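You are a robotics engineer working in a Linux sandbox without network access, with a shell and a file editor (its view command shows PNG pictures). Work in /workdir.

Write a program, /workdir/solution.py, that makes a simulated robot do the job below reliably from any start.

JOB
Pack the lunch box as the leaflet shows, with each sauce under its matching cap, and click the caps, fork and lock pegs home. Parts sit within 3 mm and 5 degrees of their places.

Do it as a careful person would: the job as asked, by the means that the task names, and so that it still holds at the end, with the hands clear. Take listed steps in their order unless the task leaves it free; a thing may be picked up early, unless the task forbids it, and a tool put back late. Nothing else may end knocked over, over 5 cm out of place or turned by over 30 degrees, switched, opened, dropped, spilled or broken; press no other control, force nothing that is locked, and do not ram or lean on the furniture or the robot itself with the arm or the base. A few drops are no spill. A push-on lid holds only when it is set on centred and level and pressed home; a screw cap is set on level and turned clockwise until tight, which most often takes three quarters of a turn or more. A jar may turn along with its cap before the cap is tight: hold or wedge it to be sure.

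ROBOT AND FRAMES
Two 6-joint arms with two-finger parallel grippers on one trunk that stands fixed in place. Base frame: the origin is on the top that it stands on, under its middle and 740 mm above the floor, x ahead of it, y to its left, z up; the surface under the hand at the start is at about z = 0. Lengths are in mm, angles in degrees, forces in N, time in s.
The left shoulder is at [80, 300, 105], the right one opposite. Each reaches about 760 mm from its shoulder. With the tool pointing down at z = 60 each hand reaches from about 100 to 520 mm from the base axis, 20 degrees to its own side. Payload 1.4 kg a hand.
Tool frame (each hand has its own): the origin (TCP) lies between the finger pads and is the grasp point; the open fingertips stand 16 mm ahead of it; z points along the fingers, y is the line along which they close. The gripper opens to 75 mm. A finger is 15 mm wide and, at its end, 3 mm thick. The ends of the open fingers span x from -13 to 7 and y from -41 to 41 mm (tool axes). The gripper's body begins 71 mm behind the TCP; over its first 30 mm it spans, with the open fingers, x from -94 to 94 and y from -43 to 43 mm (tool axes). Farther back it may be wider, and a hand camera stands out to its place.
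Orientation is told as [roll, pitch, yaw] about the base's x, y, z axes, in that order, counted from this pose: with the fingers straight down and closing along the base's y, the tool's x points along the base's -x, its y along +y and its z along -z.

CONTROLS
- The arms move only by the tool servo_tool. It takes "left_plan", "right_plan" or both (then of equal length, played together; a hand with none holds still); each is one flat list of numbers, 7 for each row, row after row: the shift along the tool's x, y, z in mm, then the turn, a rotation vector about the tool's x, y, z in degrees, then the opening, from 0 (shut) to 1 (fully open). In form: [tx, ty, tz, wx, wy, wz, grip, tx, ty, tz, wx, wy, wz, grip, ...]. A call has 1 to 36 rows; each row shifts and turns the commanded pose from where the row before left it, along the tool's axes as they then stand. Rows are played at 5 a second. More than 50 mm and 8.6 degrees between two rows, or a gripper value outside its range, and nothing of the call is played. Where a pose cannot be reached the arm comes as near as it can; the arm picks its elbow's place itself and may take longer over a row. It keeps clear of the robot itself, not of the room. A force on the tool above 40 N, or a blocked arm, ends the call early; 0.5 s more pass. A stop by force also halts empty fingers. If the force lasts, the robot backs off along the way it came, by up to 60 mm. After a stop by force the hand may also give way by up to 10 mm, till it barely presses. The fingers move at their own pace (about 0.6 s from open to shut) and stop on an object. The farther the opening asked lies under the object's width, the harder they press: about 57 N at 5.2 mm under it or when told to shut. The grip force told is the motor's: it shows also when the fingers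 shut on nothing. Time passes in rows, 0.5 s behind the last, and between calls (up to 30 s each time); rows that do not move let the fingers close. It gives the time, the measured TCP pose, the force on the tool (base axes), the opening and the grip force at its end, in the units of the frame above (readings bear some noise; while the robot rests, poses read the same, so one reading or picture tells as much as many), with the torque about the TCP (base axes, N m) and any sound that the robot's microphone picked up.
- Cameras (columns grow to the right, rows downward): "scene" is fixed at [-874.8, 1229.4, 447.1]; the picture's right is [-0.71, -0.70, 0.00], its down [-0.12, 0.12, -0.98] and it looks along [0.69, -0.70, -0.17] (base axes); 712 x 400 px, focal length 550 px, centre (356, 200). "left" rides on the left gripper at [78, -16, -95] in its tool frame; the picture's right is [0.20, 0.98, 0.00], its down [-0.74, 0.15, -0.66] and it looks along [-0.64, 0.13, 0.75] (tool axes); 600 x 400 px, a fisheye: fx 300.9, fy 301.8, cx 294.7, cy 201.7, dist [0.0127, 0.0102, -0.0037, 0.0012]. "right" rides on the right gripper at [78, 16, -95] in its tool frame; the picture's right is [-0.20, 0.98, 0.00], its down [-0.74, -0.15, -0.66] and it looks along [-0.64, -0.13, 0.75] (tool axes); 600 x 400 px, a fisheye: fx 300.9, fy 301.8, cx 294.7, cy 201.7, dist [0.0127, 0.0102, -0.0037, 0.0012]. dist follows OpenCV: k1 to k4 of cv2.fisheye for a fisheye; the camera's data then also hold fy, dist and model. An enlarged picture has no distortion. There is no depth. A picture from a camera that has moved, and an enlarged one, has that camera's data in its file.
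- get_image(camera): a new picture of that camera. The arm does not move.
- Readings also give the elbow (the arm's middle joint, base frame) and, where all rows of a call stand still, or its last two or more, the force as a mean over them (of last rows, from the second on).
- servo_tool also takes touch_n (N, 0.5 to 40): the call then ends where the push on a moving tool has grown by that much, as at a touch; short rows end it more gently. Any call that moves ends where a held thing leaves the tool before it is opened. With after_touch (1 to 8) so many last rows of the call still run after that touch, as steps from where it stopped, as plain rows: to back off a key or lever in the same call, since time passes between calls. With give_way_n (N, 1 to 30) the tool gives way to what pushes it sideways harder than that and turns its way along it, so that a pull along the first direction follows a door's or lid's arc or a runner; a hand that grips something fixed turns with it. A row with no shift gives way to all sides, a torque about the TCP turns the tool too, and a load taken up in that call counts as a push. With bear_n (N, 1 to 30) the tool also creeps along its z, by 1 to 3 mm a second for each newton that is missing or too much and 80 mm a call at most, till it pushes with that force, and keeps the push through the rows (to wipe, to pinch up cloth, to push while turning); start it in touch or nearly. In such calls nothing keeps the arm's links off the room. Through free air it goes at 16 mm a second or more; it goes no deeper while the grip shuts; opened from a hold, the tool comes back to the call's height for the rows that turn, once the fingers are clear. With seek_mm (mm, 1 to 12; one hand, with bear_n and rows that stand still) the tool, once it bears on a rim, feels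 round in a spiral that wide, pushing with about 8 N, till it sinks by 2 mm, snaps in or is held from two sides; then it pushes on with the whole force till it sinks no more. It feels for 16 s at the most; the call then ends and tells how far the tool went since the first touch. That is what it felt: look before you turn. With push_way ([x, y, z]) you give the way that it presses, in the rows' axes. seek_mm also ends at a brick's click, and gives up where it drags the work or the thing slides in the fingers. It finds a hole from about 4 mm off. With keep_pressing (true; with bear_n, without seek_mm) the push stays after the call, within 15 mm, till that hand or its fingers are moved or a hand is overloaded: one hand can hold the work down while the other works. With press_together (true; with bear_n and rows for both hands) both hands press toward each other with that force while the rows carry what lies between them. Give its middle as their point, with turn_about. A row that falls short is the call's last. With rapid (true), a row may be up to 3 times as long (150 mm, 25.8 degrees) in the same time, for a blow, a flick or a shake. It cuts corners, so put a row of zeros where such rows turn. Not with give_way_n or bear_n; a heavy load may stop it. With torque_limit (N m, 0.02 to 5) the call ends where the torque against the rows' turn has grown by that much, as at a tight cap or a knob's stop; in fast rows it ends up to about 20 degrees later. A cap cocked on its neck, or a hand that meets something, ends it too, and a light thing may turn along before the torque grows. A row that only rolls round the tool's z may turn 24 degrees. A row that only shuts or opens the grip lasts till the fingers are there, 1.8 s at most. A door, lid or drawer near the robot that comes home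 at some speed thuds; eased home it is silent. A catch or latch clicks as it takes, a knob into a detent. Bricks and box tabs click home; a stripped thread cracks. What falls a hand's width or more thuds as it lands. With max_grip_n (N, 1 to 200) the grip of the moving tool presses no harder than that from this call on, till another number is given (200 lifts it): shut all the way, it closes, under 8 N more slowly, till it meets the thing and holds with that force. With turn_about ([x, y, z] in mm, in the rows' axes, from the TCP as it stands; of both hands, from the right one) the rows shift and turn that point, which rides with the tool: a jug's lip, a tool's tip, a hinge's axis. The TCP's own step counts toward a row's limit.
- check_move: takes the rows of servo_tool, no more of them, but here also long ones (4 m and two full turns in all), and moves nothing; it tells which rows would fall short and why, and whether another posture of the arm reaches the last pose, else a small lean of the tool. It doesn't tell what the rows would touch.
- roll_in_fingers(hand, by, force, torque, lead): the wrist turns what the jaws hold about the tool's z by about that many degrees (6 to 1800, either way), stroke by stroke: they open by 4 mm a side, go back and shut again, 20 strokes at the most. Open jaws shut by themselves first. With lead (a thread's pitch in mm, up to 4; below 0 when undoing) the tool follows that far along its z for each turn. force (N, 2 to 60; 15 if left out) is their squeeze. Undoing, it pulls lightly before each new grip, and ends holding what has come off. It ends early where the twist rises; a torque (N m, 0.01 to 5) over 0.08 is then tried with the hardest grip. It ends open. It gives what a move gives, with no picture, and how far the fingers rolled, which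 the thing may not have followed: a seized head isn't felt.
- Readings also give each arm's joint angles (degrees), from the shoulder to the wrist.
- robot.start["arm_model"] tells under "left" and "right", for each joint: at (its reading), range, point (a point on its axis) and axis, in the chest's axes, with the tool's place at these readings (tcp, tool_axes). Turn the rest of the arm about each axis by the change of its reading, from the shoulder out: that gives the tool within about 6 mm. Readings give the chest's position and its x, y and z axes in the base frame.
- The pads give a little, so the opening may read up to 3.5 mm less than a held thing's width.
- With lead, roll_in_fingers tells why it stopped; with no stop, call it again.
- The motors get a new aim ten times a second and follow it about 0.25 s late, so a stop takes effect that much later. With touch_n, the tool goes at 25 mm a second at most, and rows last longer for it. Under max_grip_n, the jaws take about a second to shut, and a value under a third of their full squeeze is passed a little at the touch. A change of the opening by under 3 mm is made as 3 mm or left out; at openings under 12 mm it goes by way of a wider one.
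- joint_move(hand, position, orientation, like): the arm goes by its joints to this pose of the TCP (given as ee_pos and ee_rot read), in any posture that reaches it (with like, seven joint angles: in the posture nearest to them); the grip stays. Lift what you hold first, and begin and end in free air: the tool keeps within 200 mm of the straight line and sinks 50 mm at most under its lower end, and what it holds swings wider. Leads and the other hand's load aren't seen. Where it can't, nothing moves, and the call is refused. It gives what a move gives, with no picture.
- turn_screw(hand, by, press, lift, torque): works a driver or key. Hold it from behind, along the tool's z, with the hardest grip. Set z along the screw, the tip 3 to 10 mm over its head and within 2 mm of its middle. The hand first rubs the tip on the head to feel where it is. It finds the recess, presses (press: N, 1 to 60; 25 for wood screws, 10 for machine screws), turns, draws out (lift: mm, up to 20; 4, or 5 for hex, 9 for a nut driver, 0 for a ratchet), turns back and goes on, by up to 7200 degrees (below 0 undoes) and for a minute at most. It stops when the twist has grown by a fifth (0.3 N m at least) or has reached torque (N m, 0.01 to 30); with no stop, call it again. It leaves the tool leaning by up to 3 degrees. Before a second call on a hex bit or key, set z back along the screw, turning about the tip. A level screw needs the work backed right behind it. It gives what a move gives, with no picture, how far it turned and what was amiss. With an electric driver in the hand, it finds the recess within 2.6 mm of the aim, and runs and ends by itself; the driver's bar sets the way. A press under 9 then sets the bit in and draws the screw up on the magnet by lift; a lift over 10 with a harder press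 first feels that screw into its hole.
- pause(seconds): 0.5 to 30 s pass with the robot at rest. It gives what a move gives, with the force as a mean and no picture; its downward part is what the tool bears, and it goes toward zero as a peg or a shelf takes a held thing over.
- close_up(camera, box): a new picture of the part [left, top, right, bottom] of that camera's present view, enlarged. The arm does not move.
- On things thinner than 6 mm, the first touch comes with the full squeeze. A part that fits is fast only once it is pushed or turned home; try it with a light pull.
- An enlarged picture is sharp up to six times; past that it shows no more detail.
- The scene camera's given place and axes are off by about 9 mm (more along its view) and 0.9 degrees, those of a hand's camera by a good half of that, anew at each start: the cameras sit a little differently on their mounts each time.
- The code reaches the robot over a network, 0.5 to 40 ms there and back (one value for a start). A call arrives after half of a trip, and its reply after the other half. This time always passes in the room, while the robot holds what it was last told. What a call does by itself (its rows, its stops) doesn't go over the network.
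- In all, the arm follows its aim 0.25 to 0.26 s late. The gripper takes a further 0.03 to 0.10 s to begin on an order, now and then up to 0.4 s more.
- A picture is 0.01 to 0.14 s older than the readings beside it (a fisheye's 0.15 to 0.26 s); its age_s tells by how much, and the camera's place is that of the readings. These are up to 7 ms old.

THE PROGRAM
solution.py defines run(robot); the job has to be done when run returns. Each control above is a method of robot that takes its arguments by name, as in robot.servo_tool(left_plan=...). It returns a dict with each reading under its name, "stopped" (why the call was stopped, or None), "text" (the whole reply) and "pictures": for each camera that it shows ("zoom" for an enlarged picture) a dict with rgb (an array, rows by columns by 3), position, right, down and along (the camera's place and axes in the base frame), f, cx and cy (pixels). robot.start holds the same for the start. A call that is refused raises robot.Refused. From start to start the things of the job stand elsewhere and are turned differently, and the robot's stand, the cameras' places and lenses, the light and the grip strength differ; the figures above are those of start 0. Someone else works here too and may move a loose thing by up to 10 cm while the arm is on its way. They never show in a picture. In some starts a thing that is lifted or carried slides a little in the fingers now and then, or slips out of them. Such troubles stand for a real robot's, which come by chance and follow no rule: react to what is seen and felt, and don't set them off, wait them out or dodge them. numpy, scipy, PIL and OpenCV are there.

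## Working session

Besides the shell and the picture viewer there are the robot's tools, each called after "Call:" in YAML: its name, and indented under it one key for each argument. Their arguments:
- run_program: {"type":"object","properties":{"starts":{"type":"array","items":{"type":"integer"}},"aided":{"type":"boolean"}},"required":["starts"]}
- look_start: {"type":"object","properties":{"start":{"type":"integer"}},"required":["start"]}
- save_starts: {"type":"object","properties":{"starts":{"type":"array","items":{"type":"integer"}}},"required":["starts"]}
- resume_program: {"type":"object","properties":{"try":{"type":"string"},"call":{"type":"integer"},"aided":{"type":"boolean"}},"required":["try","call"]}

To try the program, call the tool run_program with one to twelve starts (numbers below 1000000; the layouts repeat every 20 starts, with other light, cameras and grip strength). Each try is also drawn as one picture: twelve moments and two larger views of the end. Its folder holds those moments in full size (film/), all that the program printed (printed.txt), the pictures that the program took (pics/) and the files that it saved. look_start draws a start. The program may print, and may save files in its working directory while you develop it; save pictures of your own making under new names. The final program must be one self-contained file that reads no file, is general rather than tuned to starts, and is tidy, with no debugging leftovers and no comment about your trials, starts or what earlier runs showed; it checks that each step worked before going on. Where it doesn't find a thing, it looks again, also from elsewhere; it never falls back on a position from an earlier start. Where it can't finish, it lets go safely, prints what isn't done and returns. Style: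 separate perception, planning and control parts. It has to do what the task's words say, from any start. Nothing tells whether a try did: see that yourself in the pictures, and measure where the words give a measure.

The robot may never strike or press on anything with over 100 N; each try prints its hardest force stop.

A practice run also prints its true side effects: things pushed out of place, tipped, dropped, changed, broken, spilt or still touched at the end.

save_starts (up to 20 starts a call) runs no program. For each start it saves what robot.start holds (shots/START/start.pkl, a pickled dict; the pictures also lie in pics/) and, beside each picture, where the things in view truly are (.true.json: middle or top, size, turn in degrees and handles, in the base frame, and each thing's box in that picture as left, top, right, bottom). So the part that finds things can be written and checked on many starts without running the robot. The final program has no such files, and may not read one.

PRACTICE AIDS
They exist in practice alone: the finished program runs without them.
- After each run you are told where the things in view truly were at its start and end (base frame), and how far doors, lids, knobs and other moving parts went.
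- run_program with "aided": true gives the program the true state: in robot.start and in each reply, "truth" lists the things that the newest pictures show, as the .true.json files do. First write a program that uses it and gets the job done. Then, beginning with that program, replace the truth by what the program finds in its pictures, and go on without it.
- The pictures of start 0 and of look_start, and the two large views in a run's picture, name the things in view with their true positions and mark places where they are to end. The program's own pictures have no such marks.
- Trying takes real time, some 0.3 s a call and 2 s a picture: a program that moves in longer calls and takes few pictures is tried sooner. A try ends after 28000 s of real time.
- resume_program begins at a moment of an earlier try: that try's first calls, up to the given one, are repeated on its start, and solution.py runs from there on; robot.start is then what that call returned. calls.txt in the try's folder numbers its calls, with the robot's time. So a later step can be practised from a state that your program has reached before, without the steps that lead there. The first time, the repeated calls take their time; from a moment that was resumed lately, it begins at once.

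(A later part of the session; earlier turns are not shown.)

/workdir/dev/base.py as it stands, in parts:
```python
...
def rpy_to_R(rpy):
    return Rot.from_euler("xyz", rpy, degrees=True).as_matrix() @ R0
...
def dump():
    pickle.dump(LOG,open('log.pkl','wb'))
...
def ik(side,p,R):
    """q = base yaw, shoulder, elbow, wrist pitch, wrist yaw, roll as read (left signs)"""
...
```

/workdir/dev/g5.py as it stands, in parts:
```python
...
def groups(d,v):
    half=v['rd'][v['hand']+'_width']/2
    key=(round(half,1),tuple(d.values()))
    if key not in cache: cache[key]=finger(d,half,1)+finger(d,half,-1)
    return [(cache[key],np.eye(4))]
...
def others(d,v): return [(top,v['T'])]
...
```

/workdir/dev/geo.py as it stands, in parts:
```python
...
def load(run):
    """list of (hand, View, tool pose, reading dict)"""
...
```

View /workdir/pics/m.png

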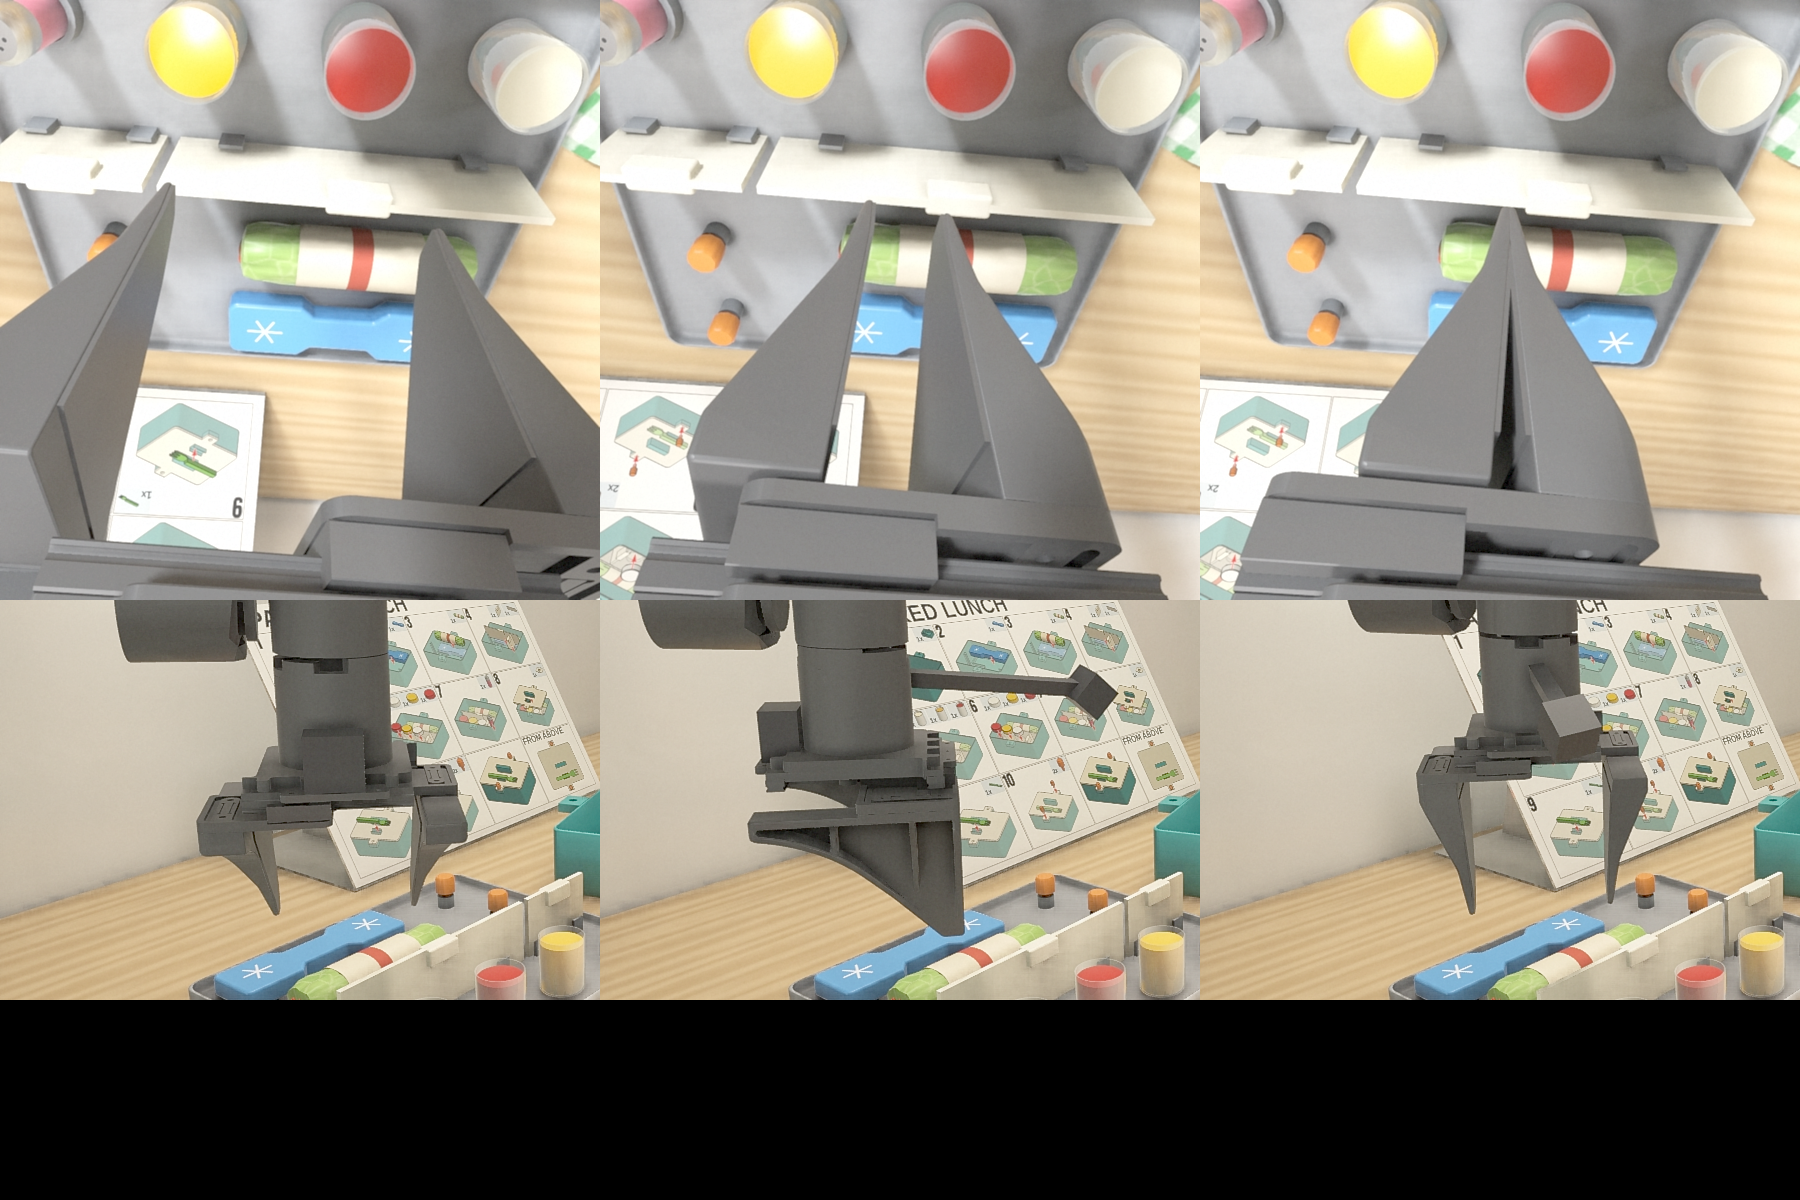

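```bash
cd /workdir/dev; cat > t2.py <<'E'
from k2 import *
from g5 import finger
# colour statistics: finger colour and table colour per picture
for s in range(20):
    st=pickle.load(open(f'../shots/{s}/start.pkl','rb'))
    o=[]
    for h in('left','right'):
        im=st['pictures'][h]['rgb'].astype(float)
        p=im[300:395,100:500].reshape(-1,3); p=p[p.sum(1)<np.percentile(p.sum(1),45)]; p=p[p.sum(1)>np.percentile(p.sum(1),30)]
        m=p.mean(0); l=np.log(m)
        top=im[20:200,80:520].reshape(-1,3); 
        tr={t['name']:t for t in json.load(open(f'../shots/{s}/pics/000_{h}.true.json'))['things']}
        def col(n):
            if n not in tr or 'box' not in tr[n]: return np.zeros(3)
            b=tr[n]['box'];u,v=(b[0]+b[2])//2,(b[1]+b[3])//2
            if not(4<u<595 and 4<v<395): return np.zeros(3)
            c=np.log(np.median(im[v-4:v+4,u-4:u+4].reshape(-1,3),0)+1); return np.array([c[0]-c[1],c[2]-c[1],c[1]])
        o.append((m.round(0),np.array([l[0]-l[1],l[2]-l[1]]),col('white pot cap') if h=='right' else col('ice pack')))
    print(s,*o[0],'|',*o[1])
E
python3 t2.py
```

```text
0 [53. 47. 39.] [ 0.13 -0.19] [-0.55  0.28  4.79] | [53. 47. 39.] [ 0.13 -0.19] [ 0.04 -0.1   5.48]
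1 [40. 42. 43.] [-0.04  0.02] [-0.72  0.44  4.76] | [32. 29. 26.] [ 0.09 -0.1 ] [ 0.04 -0.06  5.01]
2 [33. 33. 30.] [ 0.02 -0.08] [-0.66  0.4   4.5 ] | [36. 34. 31.] [ 0.06 -0.07] [ 0.03 -0.04  5.26]
3 [54. 48. 43.] [ 0.1  -0.11] [-0.59  0.33  5.09] | [37. 34. 30.] [ 0.08 -0.12] [ 0.05 -0.11  5.01]
4 [63. 62. 59.] [ 0.02 -0.04] [-0.63  0.35  5.04] | [31. 29. 26.] [ 0.08 -0.1 ] [ 0.02 -0.04  5.14]
5 [40. 44. 46.] [-0.11  0.04] [-0.79  0.47  4.68] | [43. 39. 36.] [ 0.09 -0.08] [ 0.05 -0.04  5.3 ]
6 [60. 58. 54.] [ 0.03 -0.07] [-0.67  0.3   5.19] | [54. 49. 43.] [ 0.11 -0.12] [ 0.03 -0.04  5.51]
7 [45. 39. 32.] [ 0.13 -0.2 ] [-0.59  0.28  4.98] | [51. 47. 39.] [ 0.07 -0.21] [-0.01 -0.06  5.55]
8 [55. 52. 48.] [ 0.06 -0.08] [-0.56  0.35  4.85] | [42. 38. 34.] [ 0.08 -0.12] [ 0.04 -0.08  5.25]
9 [52. 52. 50.] [-0.   -0.03] [-0.67  0.41  4.85] | [44. 44. 43.] [-0.01 -0.02] [-0.03 -0.01  5.38]
10 [42. 37. 31.] [ 0.13 -0.19] [-0.48  0.27  4.45] | [45. 37. 30.] [ 0.19 -0.22] [ 0.09 -0.12  5.38]
11 [61. 62. 61.] [-0.02 -0.01] [-0.69  0.37  5.06] | [43. 39. 36.] [ 0.09 -0.09] [ 0.05 -0.07  5.2 ]
12 [54. 49. 43.] [ 0.11 -0.12] [-0.58  0.34  4.81] | [50. 45. 38.] [ 0.11 -0.16] [ 0.06 -0.11  5.31]
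13 [45. 43. 40.] [ 0.04 -0.08] [-0.63  0.37  4.67] | [40. 37. 34.] [ 0.07 -0.09] [ 0.04 -0.08  5.32]
14 [41. 38. 35.] [ 0.06 -0.08] [-0.63  0.39  4.64] | [41. 40. 37.] [ 0.02 -0.08] [-0.03 -0.02  5.31]
15 [47. 43. 36.] [ 0.09 -0.18] [-0.61  0.29  4.64] | [49. 45. 37.] [ 0.1  -0.19] [ 0.06 -0.14  5.33]
16 [45. 42. 37.] [ 0.07 -0.13] [-0.63  0.35  4.73] | [33. 30. 24.] [ 0.12 -0.19] [ 0.08 -0.13  5.14]
17 [44. 41. 37.] [ 0.07 -0.11] [-0.64  0.32  4.93] | [31. 29. 24.] [ 0.08 -0.19] [ 0.03 -0.12  5.07]
18 [37. 33. 28.] [ 0.12 -0.17] [-0.62  0.32  4.94] | [30. 26. 21.] [ 0.16 -0.2 ] [ 0.06 -0.08  5.34]
19 [39. 41. 40.] [-0.04 -0.03] [-0.63  0.34  5.21] | [39. 44. 44.] [-0.12  0.  ] [-0.13  0.04  5.25]
```

```bash
mkdir -p /workdir/src && cd /workdir/src && cat > a_geometry.py <<'E'
"""Packs the lunch box as its leaflet shows.

Lengths are in mm, angles in degrees and forces in N. A pose is a 4 x 4 matrix.
The file has five parts: geometry and models, perception, planning, control, and the job.
"""
from dataclasses import dataclass, field

import cv2
import numpy as np
from scipy.linalg import block_diag
from scipy.spatial import ConvexHull
from scipy.spatial.transform import Rotation

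# ======================================================================================
# Geometry
# ======================================================================================


def turn(vector):
    """Rotation matrix of a rotation vector."""
    return cv2.Rodrigues(np.radians(np.asarray(vector, float)))[0]


def turn_of(matrix):
    """Rotation vector of a rotation matrix."""
    return np.degrees(Rotation.from_matrix(matrix).as_rotvec())


def pose(place=(0, 0, 0), axes=np.eye(3)):
    frame = np.eye(4)
    frame[:3, :3], frame[:3, 3] = axes, place
    return frame


def flat_pose(x, y, z, yaw=0.0):
    return pose((x, y, z), turn((0, 0, yaw)))


def pose_of(six):
    return pose(six[:3], turn(six[3:6]))


def six_of(frame):
    return np.r_[frame[:3, 3], turn_of(frame[:3, :3])]


def inverse(frame):
    return pose(-frame[:3, :3].T @ frame[:3, 3], frame[:3, :3].T)


def carry(frame, points):
    return np.asarray(points, float) @ frame[:3, :3].T + frame[:3, 3]


def shifted(frame, shift):
    """The pose moved along the base's axes."""
    return pose(frame[:3, 3] + shift, frame[:3, :3])


def yaw_of(frame):
    return np.degrees(np.arctan2(frame[1, 0], frame[0, 0]))


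def tilt_of(frame):
    return np.degrees(np.arccos(np.clip(frame[2, 2], -1, 1)))


def wrap(angle, period=360.0):
    return (angle + period / 2) % period - period / 2


def ramp(value, low, high):
    return np.clip((value - low) / (high - low), 0, 1)


def slopes(function, count, step=0.01):
    """Derivatives of a vector function of count numbers, at zero."""
    middle = function(np.zeros(count))
    return np.array([(function(row) - middle) / step for row in np.eye(count) * step]).T


class Solid:
    """A convex body, the hull of the given corners. One without a colour only hides things."""

    def __init__(self, corners, colour=None, flat=False):
        self.corners, self.colour, self.flat = np.asarray(corners, float), colour, flat
        hull = ConvexHull(self.corners)
        self.middle = self.corners[hull.vertices].mean(0)
        self.radius = np.linalg.norm(self.corners - self.middle, axis=1).max()
        self.faces = hull.equations
        self.planes = np.unique(hull.equations.round(5), axis=0)
        face, side = np.nonzero(np.arange(len(hull.simplices))[:, None] < hull.neighbors)
        self.between = np.c_[face, hull.neighbors[face, side]]
        self.edges = np.c_[hull.simplices[face, (side + 1) % 3], hull.simplices[face, (side + 2) % 3]]

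    def moved(self, frame):
        return Solid(carry(frame, self.corners), self.colour, self.flat)

    def outline(self, eye, spacing):
        """Points on the outline seen from eye, spacing radians apart, and the outward way at each."""
        front = self.faces[:, :3] @ eye + self.faces[:, 3] > 0
        edges = self.edges[front[self.between[:, 0]] != front[self.between[:, 1]]]
        if not len(edges):
            return np.zeros((0, 3)), np.zeros((0, 3))
        a, b = self.corners[edges[:, 0]] - eye, self.corners[edges[:, 1]] - eye
        out = np.cross(a, b)
        span = np.linalg.norm(out, axis=1)
        out *= (-np.sign(out @ (self.middle - eye)) / (span + 1e-9))[:, None]
        span = np.arctan2(span, (a * b).sum(1))
        ends = np.cumsum(span)
        at = np.arange(spacing / 2, ends[-1], spacing)
        edge = np.searchsorted(ends, at)
        share = ((ends[edge] - at) / span[edge])[:, None]
        return eye + a[edge] * share + b[edge] * (1 - share), out[edge]

    def entry(self, eye, points):
        """How far toward each point (1 at the point) a ray from eye enters; inf where it misses."""
        rays, centre = points - eye, self.middle - eye
        near_by = (rays @ centre) ** 2 >= (centre @ centre - self.radius ** 2) * (rays ** 2).sum(1)
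        result = np.full(len(points), np.inf)
        if near_by.any():
            above = self.planes[:, :3] @ eye + self.planes[:, 3]
            rate = rays[near_by] @ self.planes[:, :3].T
            cross = -above / np.where(np.abs(rate) < 1e-9, 1e-9, rate)
            near = np.where(rate < 0, cross, 0).max(1).clip(0)
            far = np.where(rate >= 0, cross, np.inf).min(1)
            result[near_by] = np.where(near < far, near, np.inf)
        return result

    def distance(self, points):
        """How far each point lies outside the farthest face; below zero inside."""
        return (points @ self.planes[:, :3].T + self.planes[:, 3]).max(1)


def level(ring, z):
    return np.c_[ring, np.full(len(ring), z)]


def rounded(x0, x1, y0, y1, radius):
    angles = np.linspace(0, np.pi / 2, 5)
    centres = [(x1 - radius, y1 - radius), (x0 + radius, y1 - radius),
               (x0 + radius, y0 + radius), (x1 - radius, y0 + radius)]
    return np.concatenate([centre + radius * np.c_[np.cos(angles + i * np.pi / 2), np.sin(angles + i * np.pi / 2)]
                           for i, centre in enumerate(centres)])


def block(x0, x1, y0, y1, z0, z1, colour=None, radius=0.0, bevel=0.0, flat=False):
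    """An upright block with rounded corners and bevelled top and bottom edges."""
    (x0, x1), (y0, y1) = sorted((x0, x1)), sorted((y0, y1))
    rings = [level(rounded(x0 + cut, x1 - cut, y0 + cut, y1 - cut, max(radius - cut, 0)), z)
             for cut, z in ((bevel, z0), (0, z0 + bevel), (0, z1 - bevel), (bevel, z1))]
    return Solid(np.concatenate(rings), colour, flat)


def lathe(profile, colour=None, x=0.0, y=0.0, flat=False):
    """An upright round body from pairs of radius and height."""
    angles = np.arange(28) * 2 * np.pi / 28
    ring = np.c_[np.cos(angles), np.sin(angles)]
    return Solid(np.concatenate([level((x, y) + radius * ring, z) for radius, z in profile]), colour, flat)


def disc(radius, z, colour, x=0.0, y=0.0):
    """A round patch on a level face."""
    return lathe([(radius, z - 0.05), (radius, z)], colour, x, y, flat=True)
E
cat > c_vision.py <<'E'

# ======================================================================================
# Perception: pictures
# ======================================================================================

# Each colour as log(red / green) and log(blue / green), and what its brightness counts for.
COLOURS = {
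    "teal": (-0.85, 0.0, 0.0), "blue": (-0.7, 0.4, 0.0), "green": (-0.25, -0.8, 0.0),
    "red": (1.1, -0.05, 0.0), "orange": (0.6, -0.6, 0.0), "yellow": (0.2, -1.25, 0.0),
    "pink": (0.6, 0.25, 0.0), "white": (0.0, -0.05, 0.7), "dark": (0.0, 0.0, -0.7), "hole": (None, None, -0.7),
}


def unlikeness(rgb, colour):
    """How far each pixel is from the named colour. Only differences of it count for white and dark."""
    r, g, b = np.moveaxis(np.log(rgb + 12.0), -1, 0)
    red, blue, light = COLOURS[colour]
    hue = 0 if red is None else np.hypot(r - g - red, b - g - blue)
    return hue - light * (g - (5.3 if light > 0 else 4.0))


class View:
    """A picture with its lens, its colours balanced by the given gains."""

    def __init__(self, picture, gains=(1, 1, 1)):
        self.rgb = cv2.GaussianBlur(picture["rgb"].astype(np.float32), (0, 0), 0.7) * np.float32(gains)
        self.focal = np.array([picture["f"], picture.get("fy", picture["f"])])
        self.centre = np.array([picture["cx"], picture["cy"]]) - 0.5
        self.bend = np.r_[picture["dist"][::-1], 1] if picture.get("model") == "fisheye" else None

    def pixels(self, points):
        """Where points in the camera's axes appear."""
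        side, ahead = points[..., :2], points[..., 2]
        if self.bend is None:
            return self.centre + self.focal * side / np.maximum(ahead, 1e-3)[..., None]
        off = np.linalg.norm(side, axis=-1) + 1e-9
        angle = np.arctan2(off, ahead)
        bent = angle * np.polyval(self.bend, np.minimum(angle, 1.5) ** 2)
        return self.centre + self.focal * side * (bent / off)[..., None]

    def shows(self, pixels, margin=4):
        size = np.array(self.rgb.shape[1::-1])
        inside = ((pixels >= margin) & (pixels <= size - 1 - margin)).all(-1)
        if self.bend is not None:
            inside &= np.linalg.norm(pixels - self.centre, axis=-1) < 322 - margin
        return inside

    def colours(self, pixels):
        pixels = pixels.astype(np.float32)
        return cv2.remap(self.rgb, pixels[..., 0], pixels[..., 1], cv2.INTER_LINEAR, borderMode=cv2.BORDER_REPLICATE)

    def borders(self, pixels, normals, colour, reach, count=4):
        """For each pixel, the clearest places along its normal where the colour ends, and their worth."""
        steps = np.arange(-reach - 3, reach + 3.1, 0.5)
        line = pixels[:, None] + steps[None, :, None] * normals[:, None]
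        beside = 1.2 * (normals[:, ::-1] * (1, -1))[:, None]
        rgb = (self.colours(line - beside) + self.colours(line) + self.colours(line + beside)) / 3
        change = rgb[:, 7:-5] - rgb[:, 5:-7]
        grey = change.mean(-1)
        slope = np.sqrt(grey ** 2 + 3 * ((change - grey[..., None]) ** 2).mean(-1))
        unlike = unlikeness(rgb, colour)
        inner, outer = (unlike[:, :-12] + unlike[:, 2:-10]) / 2, (unlike[:, 12:] + unlike[:, 10:-2]) / 2
        worth = ramp(outer - inner, 0.03, 0.22) * ramp(-inner, -1.15, -0.6) * ramp(slope, 1.2, 6)
        worth[:, 1:-1] *= (slope[:, 1:-1] >= slope[:, :-2]) & (slope[:, 1:-1] > slope[:, 2:])
        worth[:, [0, -1]] = 0
        best = np.argsort(-worth * slope ** 0.3, axis=1)[:, :count].clip(1, slope.shape[1] - 2)
        row = np.arange(len(best))[:, None]
        before, at, after = slope[row, best - 1], slope[row, best], slope[row, best + 1]
        fine = (0.25 * (after - before) / np.maximum(2 * at - before - after, 1e-6)).clip(-0.25, 0.25)
        worth = worth[row, best] * (at / (at.max(1, keepdims=True) + 1e-6)) ** 0.5
        return steps[6:-6][best] + fine, worth * (np.diff(best, axis=1, prepend=-1) != 0)


class Contour:
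    """The visible outline of a thing at frame (camera axes); others lists (solids, frame) that may hide it."""

    def __init__(self, view, solids, frame, others=(), spacing=4.0):
        eye = inverse(frame)[:3, 3]
        drawn = [solid for solid in solids if solid.colour]
        found = [solid.outline(eye, spacing / view.focal[0]) for solid in drawn]
        points, out = np.concatenate([f[0] for f in found]), np.concatenate([f[1] for f in found])
        owners = np.repeat(np.arange(len(drawn)), [len(f[0]) for f in found])
        keep = view.shows(view.pixels(carry(frame, points)))
        points, out, owners = points[keep], out[keep], owners[keep]
        colours = np.array([solid.colour for solid in drawn])[owners]
        distance = np.linalg.norm(points - eye, axis=1)
        pixel = out * (distance / view.focal[0])[:, None]
        keep = np.ones(len(points), bool)
        for index, (group, there) in enumerate([(solids, frame), *others]):
            change = inverse(there) @ frame
            origin = carry(change, eye)
            outer = carry(change, points + pixel * (3.5 if index else 2.5))
            inner = carry(change, points - pixel * (3.5 if index else 0.5))
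            for solid in group:
                if not solid.flat:
                    alike, behind = colours == solid.colour, solid.entry(origin, outer)
                    keep &= ~(alike & np.isfinite(behind))
                    keep &= alike & (index == 0) | (np.minimum(behind, solid.entry(origin, inner)) > 1 - 4.0 / distance)
        self.points, self.colours, self.owners = points[keep], colours[keep], owners[keep]
        self.scale = view.focal[0] / distance[keep]
        self.pixels = view.pixels(carry(frame, self.points))
        along = view.pixels(carry(frame, self.points + 1e-3 * np.cross(out[keep], self.points - eye))) - self.pixels
        across = view.pixels(carry(frame, self.points + 0.1 * out[keep])) - self.pixels
        normals = along[:, ::-1] * (1, -1) / (np.linalg.norm(along, axis=1)[:, None] + 1e-12)
        self.normals = normals * np.sign((across * normals).sum(1))[:, None]

    def borders(self, view, reach):
        offsets, worth = np.zeros((2, len(self.points), 4))
        for colour in set(self.colours):
            mine = self.colours == colour
            offsets[mine], worth[mine] = view.borders(self.pixels[mine], self.normals[mine], colour, reach)
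        return offsets, worth


@dataclass
class Match:
    """A correction of a thing's pose (in its own axes), its covariance, and how well the outline bears it out."""
    change: np.ndarray
    spread: np.ndarray
    support: float = 0.0
    length: float = 0.0


def guesses(rates, offsets, worth, spread, noise, count=120):
    """Pose corrections that each agree with a few borders drawn by chance."""
    dice = np.random.default_rng(len(rates))
    changes, spreads = np.zeros((count, len(spread))), np.tile(spread, (count, 1, 1))
    chance = worth.max(1) + 1e-6
    for _ in range(14):
        point = dice.choice(len(rates), count, p=chance / chance.sum())
        pull = np.einsum("hij,hj->hi", spreads, rates[point])
        variance = (pull * rates[point]).sum(1) + (2 * noise[point]) ** 2
        miss = offsets[point] - (rates[point] * changes).sum(1)[:, None]
        odds = np.c_[worth[point] * np.exp(-0.5 * miss ** 2 / variance[:, None]), np.full(count, 0.05)]
        drawn = (odds.cumsum(1) < dice.random(count)[:, None] * odds.sum(1)[:, None]).sum(1)
        gain = pull * ((drawn < miss.shape[1]) / variance)[:, None]
        changes += gain * miss[np.arange(count), np.minimum(drawn, miss.shape[1] - 1)][:, None]
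        spreads -= gain[:, :, None] * pull[:, None, :]
    return changes


def refine(changes, rates, offsets, worth, stiffness, noise, weight, widths):
    """Draws each correction toward the borders near it; gives them with their merits and information."""
    for width in widths:
        miss = offsets - (changes @ rates.T)[:, :, None]
        near = worth * np.exp(-0.5 * (miss / (width * noise[:, None])) ** 2)
        share = near / (near.sum(2, keepdims=True) + 0.15) * (weight / noise ** 2)[:, None]
        information = np.einsum("hn,ni,nj->hij", share.sum(2), rates, rates, optimize=True) + stiffness
        changes = np.linalg.solve(information, ((share * offsets).sum(2) @ rates)[..., None])[..., 0]
    merit = 2 * weight * np.log1p(near.max(2) / 0.15).sum(1) - 0.5 * ((changes @ stiffness) * changes).sum(1)
    return changes, merit, information


def match(view, solids, frame, spread, others=()):
    """Fits a thing's outline to the picture, starting from frame with the covariance spread."""
    prior = block_diag(spread, 1.0)
    stiffness, change = np.linalg.inv(prior), np.zeros(7)
    for widest in (45, 10, 4, 2.5):
        contour = Contour(view, solids, frame @ pose_of(change), others)
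        if len(contour.points) < 8:
            return Match(np.zeros(6), spread)
        rates = slopes(lambda step: (view.pixels(carry(frame @ pose_of(change[:6] + step), contour.points))
                                     * contour.normals).sum(1), 6)
        rates = np.c_[rates, np.hypot(0.15, 0.07 * contour.scale)]
        noise = np.hypot(0.3, 0.12 * contour.scale)
        doubt = np.sqrt(((rates @ prior) * rates).sum(1)).max()
        reach = np.ceil(np.clip(3 * doubt + 2, 2.5, widest))
        offsets, worth = contour.borders(view, reach)
        offsets += (rates[:, :6] @ change[:6])[:, None]
        weight = min(0.5, 40 / len(rates))
        changes = change[None]
        if reach > 4:
            changes = np.r_[changes, guesses(rates, offsets, worth, prior, noise)]
            changes, merit, _ = refine(changes, rates, offsets, worth, stiffness, noise, weight, (4,))
            changes = changes[np.argsort(-merit)[:12]]
        changes, merit, information = refine(changes, rates, offsets, worth, stiffness, noise, weight, (3, 2, 1.5, 1.5))
        change = changes[merit.argmax()]
    found = ((np.abs(offsets - (rates @ change)[:, None]) < 2.5 * noise[:, None]) & (worth > 0.15)).any(1)
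    spread = np.linalg.inv(information[merit.argmax()])[:6, :6]
    return Match(change[:6], spread, found.mean(), (4.0 / contour.scale[found]).sum())
E
cd /workdir/dev; cat > lib.py <<'E'
import sys,pickle,json,time,glob
for _f in sorted(glob.glob('/workdir/src/[a-z]_*.py')):
    exec(compile(open(_f).read(),_f,'exec'))
from PIL import Image
from scipy.optimize import least_squares
np.set_printoptions(precision=2,suppress=True,linewidth=200)
def overlay(view,sets,scale=1):
    im=cv2.resize(view.rgb.clip(0,255).astype(np.uint8),None,fx=scale,fy=scale,interpolation=cv2.INTER_CUBIC)
    for px,col in sets:
        for u,v in px:
            if abs(u)<5000 and abs(v)<5000: cv2.circle(im,(int(((u+.5)*scale-.5)*16),int(((v+.5)*scale-.5)*16)),14,col,-1,cv2.LINE_AA,4)
    return im
def sheet(ims,cols,out='/workdir/pics/m.png',scale=1):
    h=max(i.shape[0] for i in ims);w=max(i.shape[1] for i in ims)
    W=np.zeros((h*((len(ims)+cols-1)//cols),w*cols,3),np.uint8)
    for k,i in enumerate(ims): W[h*(k//cols):h*(k//cols)+i.shape[0],w*(k%cols):w*(k%cols)+i.shape[1]]=i
    if scale!=1: W=cv2.resize(W,None,fx=scale,fy=scale,interpolation=cv2.INTER_AREA)
    Image.fromarray(W).save(out)
def show(view,solids,T,others=(),scale=1):
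    c=Contour(view,solids,T,others)
    if not len(c.points): return overlay(view,[],scale)
    o,w=c.borders(view,3);ok=((abs(o)<2.5*np.hypot(.3,.12*c.scale)[:,None])&(w>.15)).any(1)
    return overlay(view,[(c.pixels[~ok],(255,0,255)),(c.pixels[ok],(255,255,0))],scale)
def shape_rates(view,c,S,S2,T):
    """pixel shift of contour c when solids S become S2 (same corner order)"""
    out=np.zeros(len(c.points));S=[s for s in S if s.colour];S2=[s for s in S2 if s.colour]
    for i,(a,b) in enumerate(zip(S,S2)):
        m=c.owners==i
        if not m.any() or np.allclose(a.corners,b.corners): continue
        if not hasattr(c,'loc'): c.loc={}
        if i not in c.loc:
            A,B=a.corners[a.edges[:,0]],a.corners[a.edges[:,1]];P=c.points[m][:,None]
            t=(((P-A)*(B-A)).sum(2)/((B-A)**2).sum(1)).clip(0,1)
            e=np.linalg.norm(A+t[...,None]*(B-A)-P,axis=2).argmin(1);c.loc[i]=(a.edges[e],t[np.arange(len(e)),e][:,None])
        e,t=c.loc[i]
        Q=b.corners[e[:,0]]*(1-t)+b.corners[e[:,1]]*t
        out[m]=((view.pixels(carry(T,Q))-c.pixels[m])*c.normals[m]).sum(1)
    return out
def bundle(V,model,d,free,reaches=(6,4,3,3),sig={},verbose=True):
    """V: dicts with view, id (shared pose), T via poses[id] @ v.get('L'); prior (T0, cov); others(v)"""
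    d=dict(d);d0=dict(d);nf=len(free);groups={}
    for v in V: groups.setdefault(v.get('id',id(v)),[]).append(v)
    for reach in reaches:
        blocks=[];cache={}
        for g in groups.values():
            R=[];Y=[];W=[]
            for v in g:
                key=v.get('key',0)
                if key not in cache: cache[key]=(model(d,v),[model({**d,k:d[k]+.05},v) for k in free])
                S,S2=cache[key];T=v['T'];w=v['view'];c=Contour(w,S,T,v.get('others',()))
                if len(c.points)<5: continue
                o,wt=c.borders(w,reach);k=(wt*np.exp(-.5*(o/reach*1.5)**2)).argmax(1);n=np.arange(len(k))
                J=slopes(lambda x:(w.pixels(carry(T@pose_of(x),c.points))*c.normals).sum(1),6)
                Js=np.array([shape_rates(w,c,S,s,T)/.05 for s in S2]).reshape(nf,len(n)).T
                R.append(np.c_[J,Js]);Y.append(o[n,k]);W.append(ramp(wt[n,k],.1,.5))
            if not R: continue
            T0,cov=g[0].get('prior',(g[0]['T'],np.eye(6)*100))
            blocks.append([np.concatenate(R),np.concatenate(Y),np.concatenate(W),np.linalg.inv(cov),six_of(inverse(g[0]['T'])@T0),g,np.zeros(6)])
        x=np.zeros(nf);pw=np.array([1/sig.get(k,3.)**2 for k in free])
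        for _ in range(8):
            H=np.diag(pw);b=pw*[d0[k]-d[k] for k in free];keep=[];E=[]
            for R,Y,W,Pi,m,g,p in blocks:
                e=Y-R@np.r_[p,x];ww=W/(1+(e/max(.35,reach/6))**2);E.append(e[W>.5])
                A=(R.T*ww)@R;y=(R.T*ww)@Y;A[:6,:6]+=Pi;y[:6]+=Pi@m
                Ai=np.linalg.inv(A[:6,:6]);H=H+A[6:,6:]-A[6:,:6]@Ai@A[:6,6:];b=b+y[6:]-A[6:,:6]@Ai@y[:6];keep.append((Ai,A[:6,6:],y[:6]))
            x=np.linalg.solve(H,b) if nf else x
            for bl,(Ai,B,y) in zip(blocks,keep): bl[6]=Ai@(y-B@x)
        for bl in blocks:
            for v in bl[5]: v['T']=v['T']@pose_of(bl[6])
        for k,s in zip(free,x): d[k]+=s
    E=np.concatenate(E);sd=np.sqrt(np.diag(np.linalg.inv(H))) if nf else []
    if verbose: print('n',len(E),'med',np.median(abs(E)).round(3),'p90',np.percentile(abs(E),90).round(2),' '.join(f'{k}={d[k]:.2f}({s:.2f})' for k,s in zip(free,sd)))
    return d
def nominal(h):
    s=1 if h=='left' else -1
    a=np.array([-0.643,0.133*s,0.754]);r=np.array([0.2026*s,0.979,0]);a/=np.linalg.norm(a);r-=a*(r@a);r/=np.linalg.norm(r)
    return pose([77.9,-16.1*s,-94.7],np.c_[r,np.cross(a,r),a])
def cam_cov(T,sig):
    """covariance of thing-frame perturbation from camera-frame sigmas"""
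    A=slopes(lambda x:six_of(inverse(T)@pose_of(x)@T),6)
    return A@np.diag(np.square(sig))@A.T
def items(run):
    from base import ik,rpy_to_R
    L=pickle.load(open(f'/workdir/runs/{run}/log.pkl','rb'));out=[];last=None;cmd={}
    tr={t['name']:t for t in L[0][2]['truth']}
    for n,k,r in L:
        if n=='servo_tool': cmd['left' if 'left_plan' in k else 'right']=k['cmd']
        if 'left_ee_pos' in r: last=r
        if 'tag' in k:
            h=k['camera'];p=list(r['pictures'].values())[0]
            out.append(dict(hand=h,tag=k['tag'],pic=p,rd=last,qc=ik(h,*cmd[h]),q=ik(h,last[h+'_ee_pos'],rpy_to_R(last[h+'_ee_rot']))))
    return out,tr
E
cat > g6.py <<'E'
from lib import *
LV=[16,14.5,5,-5,-15,-25,-35,-45,-55]
d={}
for k,(xm,xp,t,yi) in enumerate([(-4,4,1.8,0),(-7,5.3,2.8,0),(-14.5,5.3,4.5,0),(-22.5,5.3,6,0),(-31,5.3,7.8,0.5),(-42,5.3,12.2,1),(-60,5.3,16.2,1.3),(-88,5.3,20.2,1.6),(-94,5.3,26,2)]):
    d[f'm{k}']=xm;d[f'p{k}']=xp;d[f't{k}']=t;d[f'u{k}']=t*0.7;d[f'i{k}']=yi;d[f'j{k}']=yi
def finger(d,half,sg):
    ring=lambda k:[(d[f'p{k}'],sg*(half+d[f'i{k}']),LV[k]),(d[f'p{k}'],sg*(half+d[f't{k}']),LV[k]),(d[f'm{k}'],sg*(half+d[f'j{k}']),LV[k]),(d[f'm{k}'],sg*(half+d[f'u{k}']),LV[k])]
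    return [Solid(ring(k)+ring(k+1),'dark') for k in range(len(LV)-1)]
def model(d,v): return finger(d,v['key'],1)+finger(d,v['key'],-1)
top=[block(-130,8,-90,90,-120,-50)]
if __name__=='__main__':
    from base import rpy_to_R
    V=[]
    for s in range(20):
        st=pickle.load(open(f'../shots/{s}/start.pkl','rb'))
        for h in('left','right'): V.append(dict(view=View(st['pictures'][h]),key=37.5,hand=h,id=f'{s}{h}'))
    for s in(4,13,16):
        for v in [v for v in items(f'010_start{s}')[0] if v['tag']=='finger']:
            V.append(dict(view=View(v['pic']),key=round(v['rd'][v['hand']+'_width']/2,1),hand=v['hand'],id=f"{s}{v['hand']}"))
    first={}
    for v in V:
        T=inverse(nominal(v['hand']));cov=cam_cov(T,[3,3,6,.3,.3,.3]);v['prior']=(T,cov/4)
        if v['id'] not in first:
            m=match(v['view'],model(d,v),T,cov,[(top,T)]);first[v['id']]=T@pose_of(m.change);print(round(m.support,2),end=' ')
        v['T']=first[v['id']];v['others']=[(top,v['T'])]
    n=range(len(LV))
    free=[f'{c}{k}' for c in 'mpt' for k in n]+[f'{c}{k}' for c in 'ij' for k in n if k>1]
    d=bundle(V,model,d,free,reaches=(8,6,4,3),sig={k:{'p':.5,'i':.5,'j':.5,'m':2,'t':2}[k[0]] for k in free},verbose=False)
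    bundle(V,model,d,[],reaches=(3,))
    for c in 'mptuij': print(c,[round(float(d[f'{c}{k}']),1) for k in n])
    E=np.array([six_of(v['prior'][0]@inverse(v['T'])) for v in V[:40]])
    print(E[0::2].mean(0).round(2),E[1::2].mean(0).round(2),E.std(0).round(2))
    sheet([show(v['view'],model(d,v),v['T'],v['others']) for v in V[40:43]+V[-5:-2]],3)
    pickle.dump((d,{v['id']:inverse(v['T']) for v in V}),open('fd.pkl','wb'))
E
time python3 g6.py
```

```text
0.85 0.77 0.8 0.84 0.81 0.79 0.82 0.88 0.81 0.76 0.79 0.78 0.83 0.82 0.85 0.85 0.8 0.8 0.78 0.89 0.76 0.79 0.83 0.77 0.78 0.85 0.78 0.82 0.78 0.85 0.8 0.81 0.82 0.85 0.84 0.72 0.79 0.86 0.85 0.83 n 12075 med 0.216 p90 1.36 
m [9.8, -2.5, -11.7, -20.9, -29.6, -40.1, -60.0, -88.0, -94.0]
p [4.5, 5.4, 6.0, 5.8, 6.1, 6.0, 5.9, 5.9, 5.5]
t [1.8, 2.8, 4.2, 6.1, 7.8, 12.1, 16.3, 20.5, 25.1]
u [1.3, 2.0, 3.1, 4.2, 5.5, 8.5, 11.3, 14.1, 18.2]
i [0.0, 0.0, -0.3, 0.2, 0.8, 1.5, 2.1, 2.8, 3.0]
j [0.0, 0.0, -0.1, 0.2, 0.8, 1.7, 1.2, 1.6, 2.0]
[ 0.84  2.32 -0.37 -0.08  0.04  0.13] [ 0.37  1.99 -0.78 -0.09  0.   -0.09] [2.78 2.88 6.48 0.14 0.15 0.21]
real	0m15.121s
user	0m17.109s
sys	0m0.624s
```

View /workdir/pics/m.png

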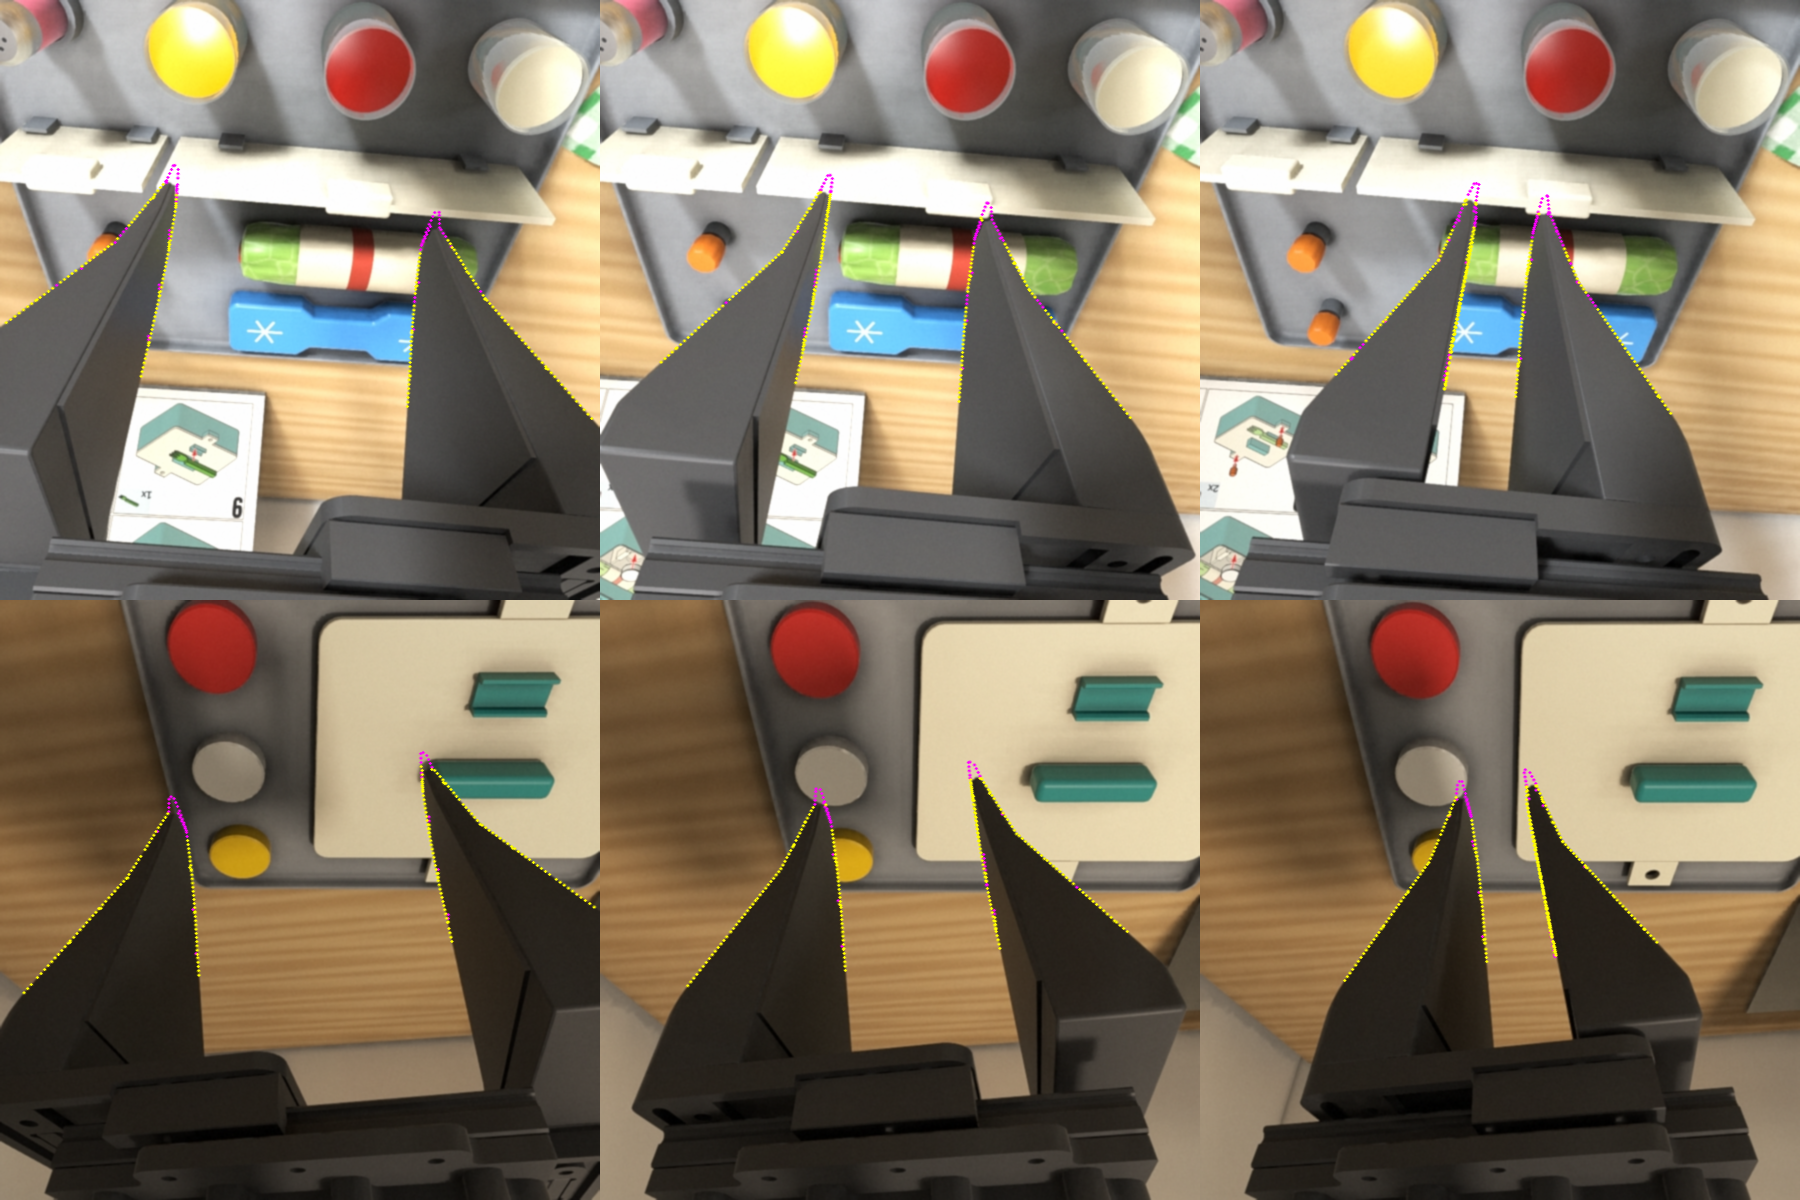

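```bash
cd /workdir/dev; python3 - <<'E'
s=open('g6.py').read()
a=s.index('LV=');b=s.index('def model')
s=s[:a]+'''LV=[16,14.5,11,3,-5,-12,-25,-45,-55]
d=dict(p=7,p0=5,p1=6.6,s=0.05,iz=5,z0=16,z1=14.5)
for k,(xm,t) in enumerate([(-2,1.8),(-4.5,2.6),(-7.5,3.2),(-13,4.5),(-20,5.8),(-26,7),(-38,11.5),(-86,20),(-92,25)]):
    d[f'm{k}']=xm;d[f't{k}']=t
def finger(d,half,sg):
    def ring(k):
        z=d.get(f'z{k}',LV[k]);p=d.get(f'p{k}',d['p']);i=max(0,d['s']*(d['iz']-z))
        return [(p,sg*(half+i),z),(p,sg*(half+d[f't{k}']),z),(d[f'm{k}'],sg*(half+i),z),(d[f'm{k}'],sg*(half+i+.7*(d[f't{k}']-i)),z)]
    return [Solid(ring(k)+ring(k+1),'dark') for k in range(len(LV)-1)]
'''+s[b:]
a=s.index("    free=[");b=s.index("    E=np")
s=s[:a]+'''    free=[f'{c}{k}' for c in 'mt' for k in n]+['p','p0','p1','s','iz']
    sig={k:.7 for k in free};sig['s']=.02;sig['iz']=4
    d=bundle(V,model,d,free,reaches=(8,6,4,3,3),sig=sig,verbose=False)
    bundle(V,model,d,[],reaches=(3,))
    print({k:round(float(x),2) for k,x in d.items()})
'''+s[b:]
s=s.replace("sheet([show(v['view'],model(d,v),v['T'],v['others']) for v in V[40:43]+V[-5:-2]],3)","sheet([show(v['view'],model(d,v),v['T'],v['others'],2)[300:700,300:900] for v in V[40:43]+V[-5:-2]],3)")
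open('g6.py','w').write(s)
E
time python3 g6.py
```

```text
0.78 0.71 0.73 0.74 0.73 0.73 0.71 0.77 0.75 0.67 0.74 0.7 0.73 0.74 0.72 0.75 0.74 0.76 0.7 0.75 0.76 0.7 0.75 0.73 0.73 0.75 0.71 0.75 0.76 0.75 0.71 0.76 0.73 0.72 0.81 0.67 0.73 0.76 0.8 0.72 n 12578 med 0.229 p90 1.4 
{'p': 6.63, 'p0': 7.34, 'p1': 4.71, 's': 0.06, 'iz': -3.28, 'z0': 16.0, 'z1': 14.5, 'm0': -1.54, 't0': 2.22, 'm1': 0.28, 't1': 2.49, 'm2': -3.88, 't2': 2.92, 'm3': -11.51, 't3': 4.27, 'm4': -18.63, 't4': 5.83, 'm5': -24.91, 't5': 6.55, 'm6': -36.88, 't6': 11.39, 'm7': -86.0, 't7': 19.84, 'm8': -92.0, 't8': 23.95}
[ 0.97  2.99 -2.26 -0.08  0.04  0.12] [ 0.23  2.66 -2.68 -0.1   0.01 -0.08] [2.8  2.9  6.49 0.15 0.14 0.22]
real	0m13.167s
user	0m15.666s
sys	0m0.283s
```

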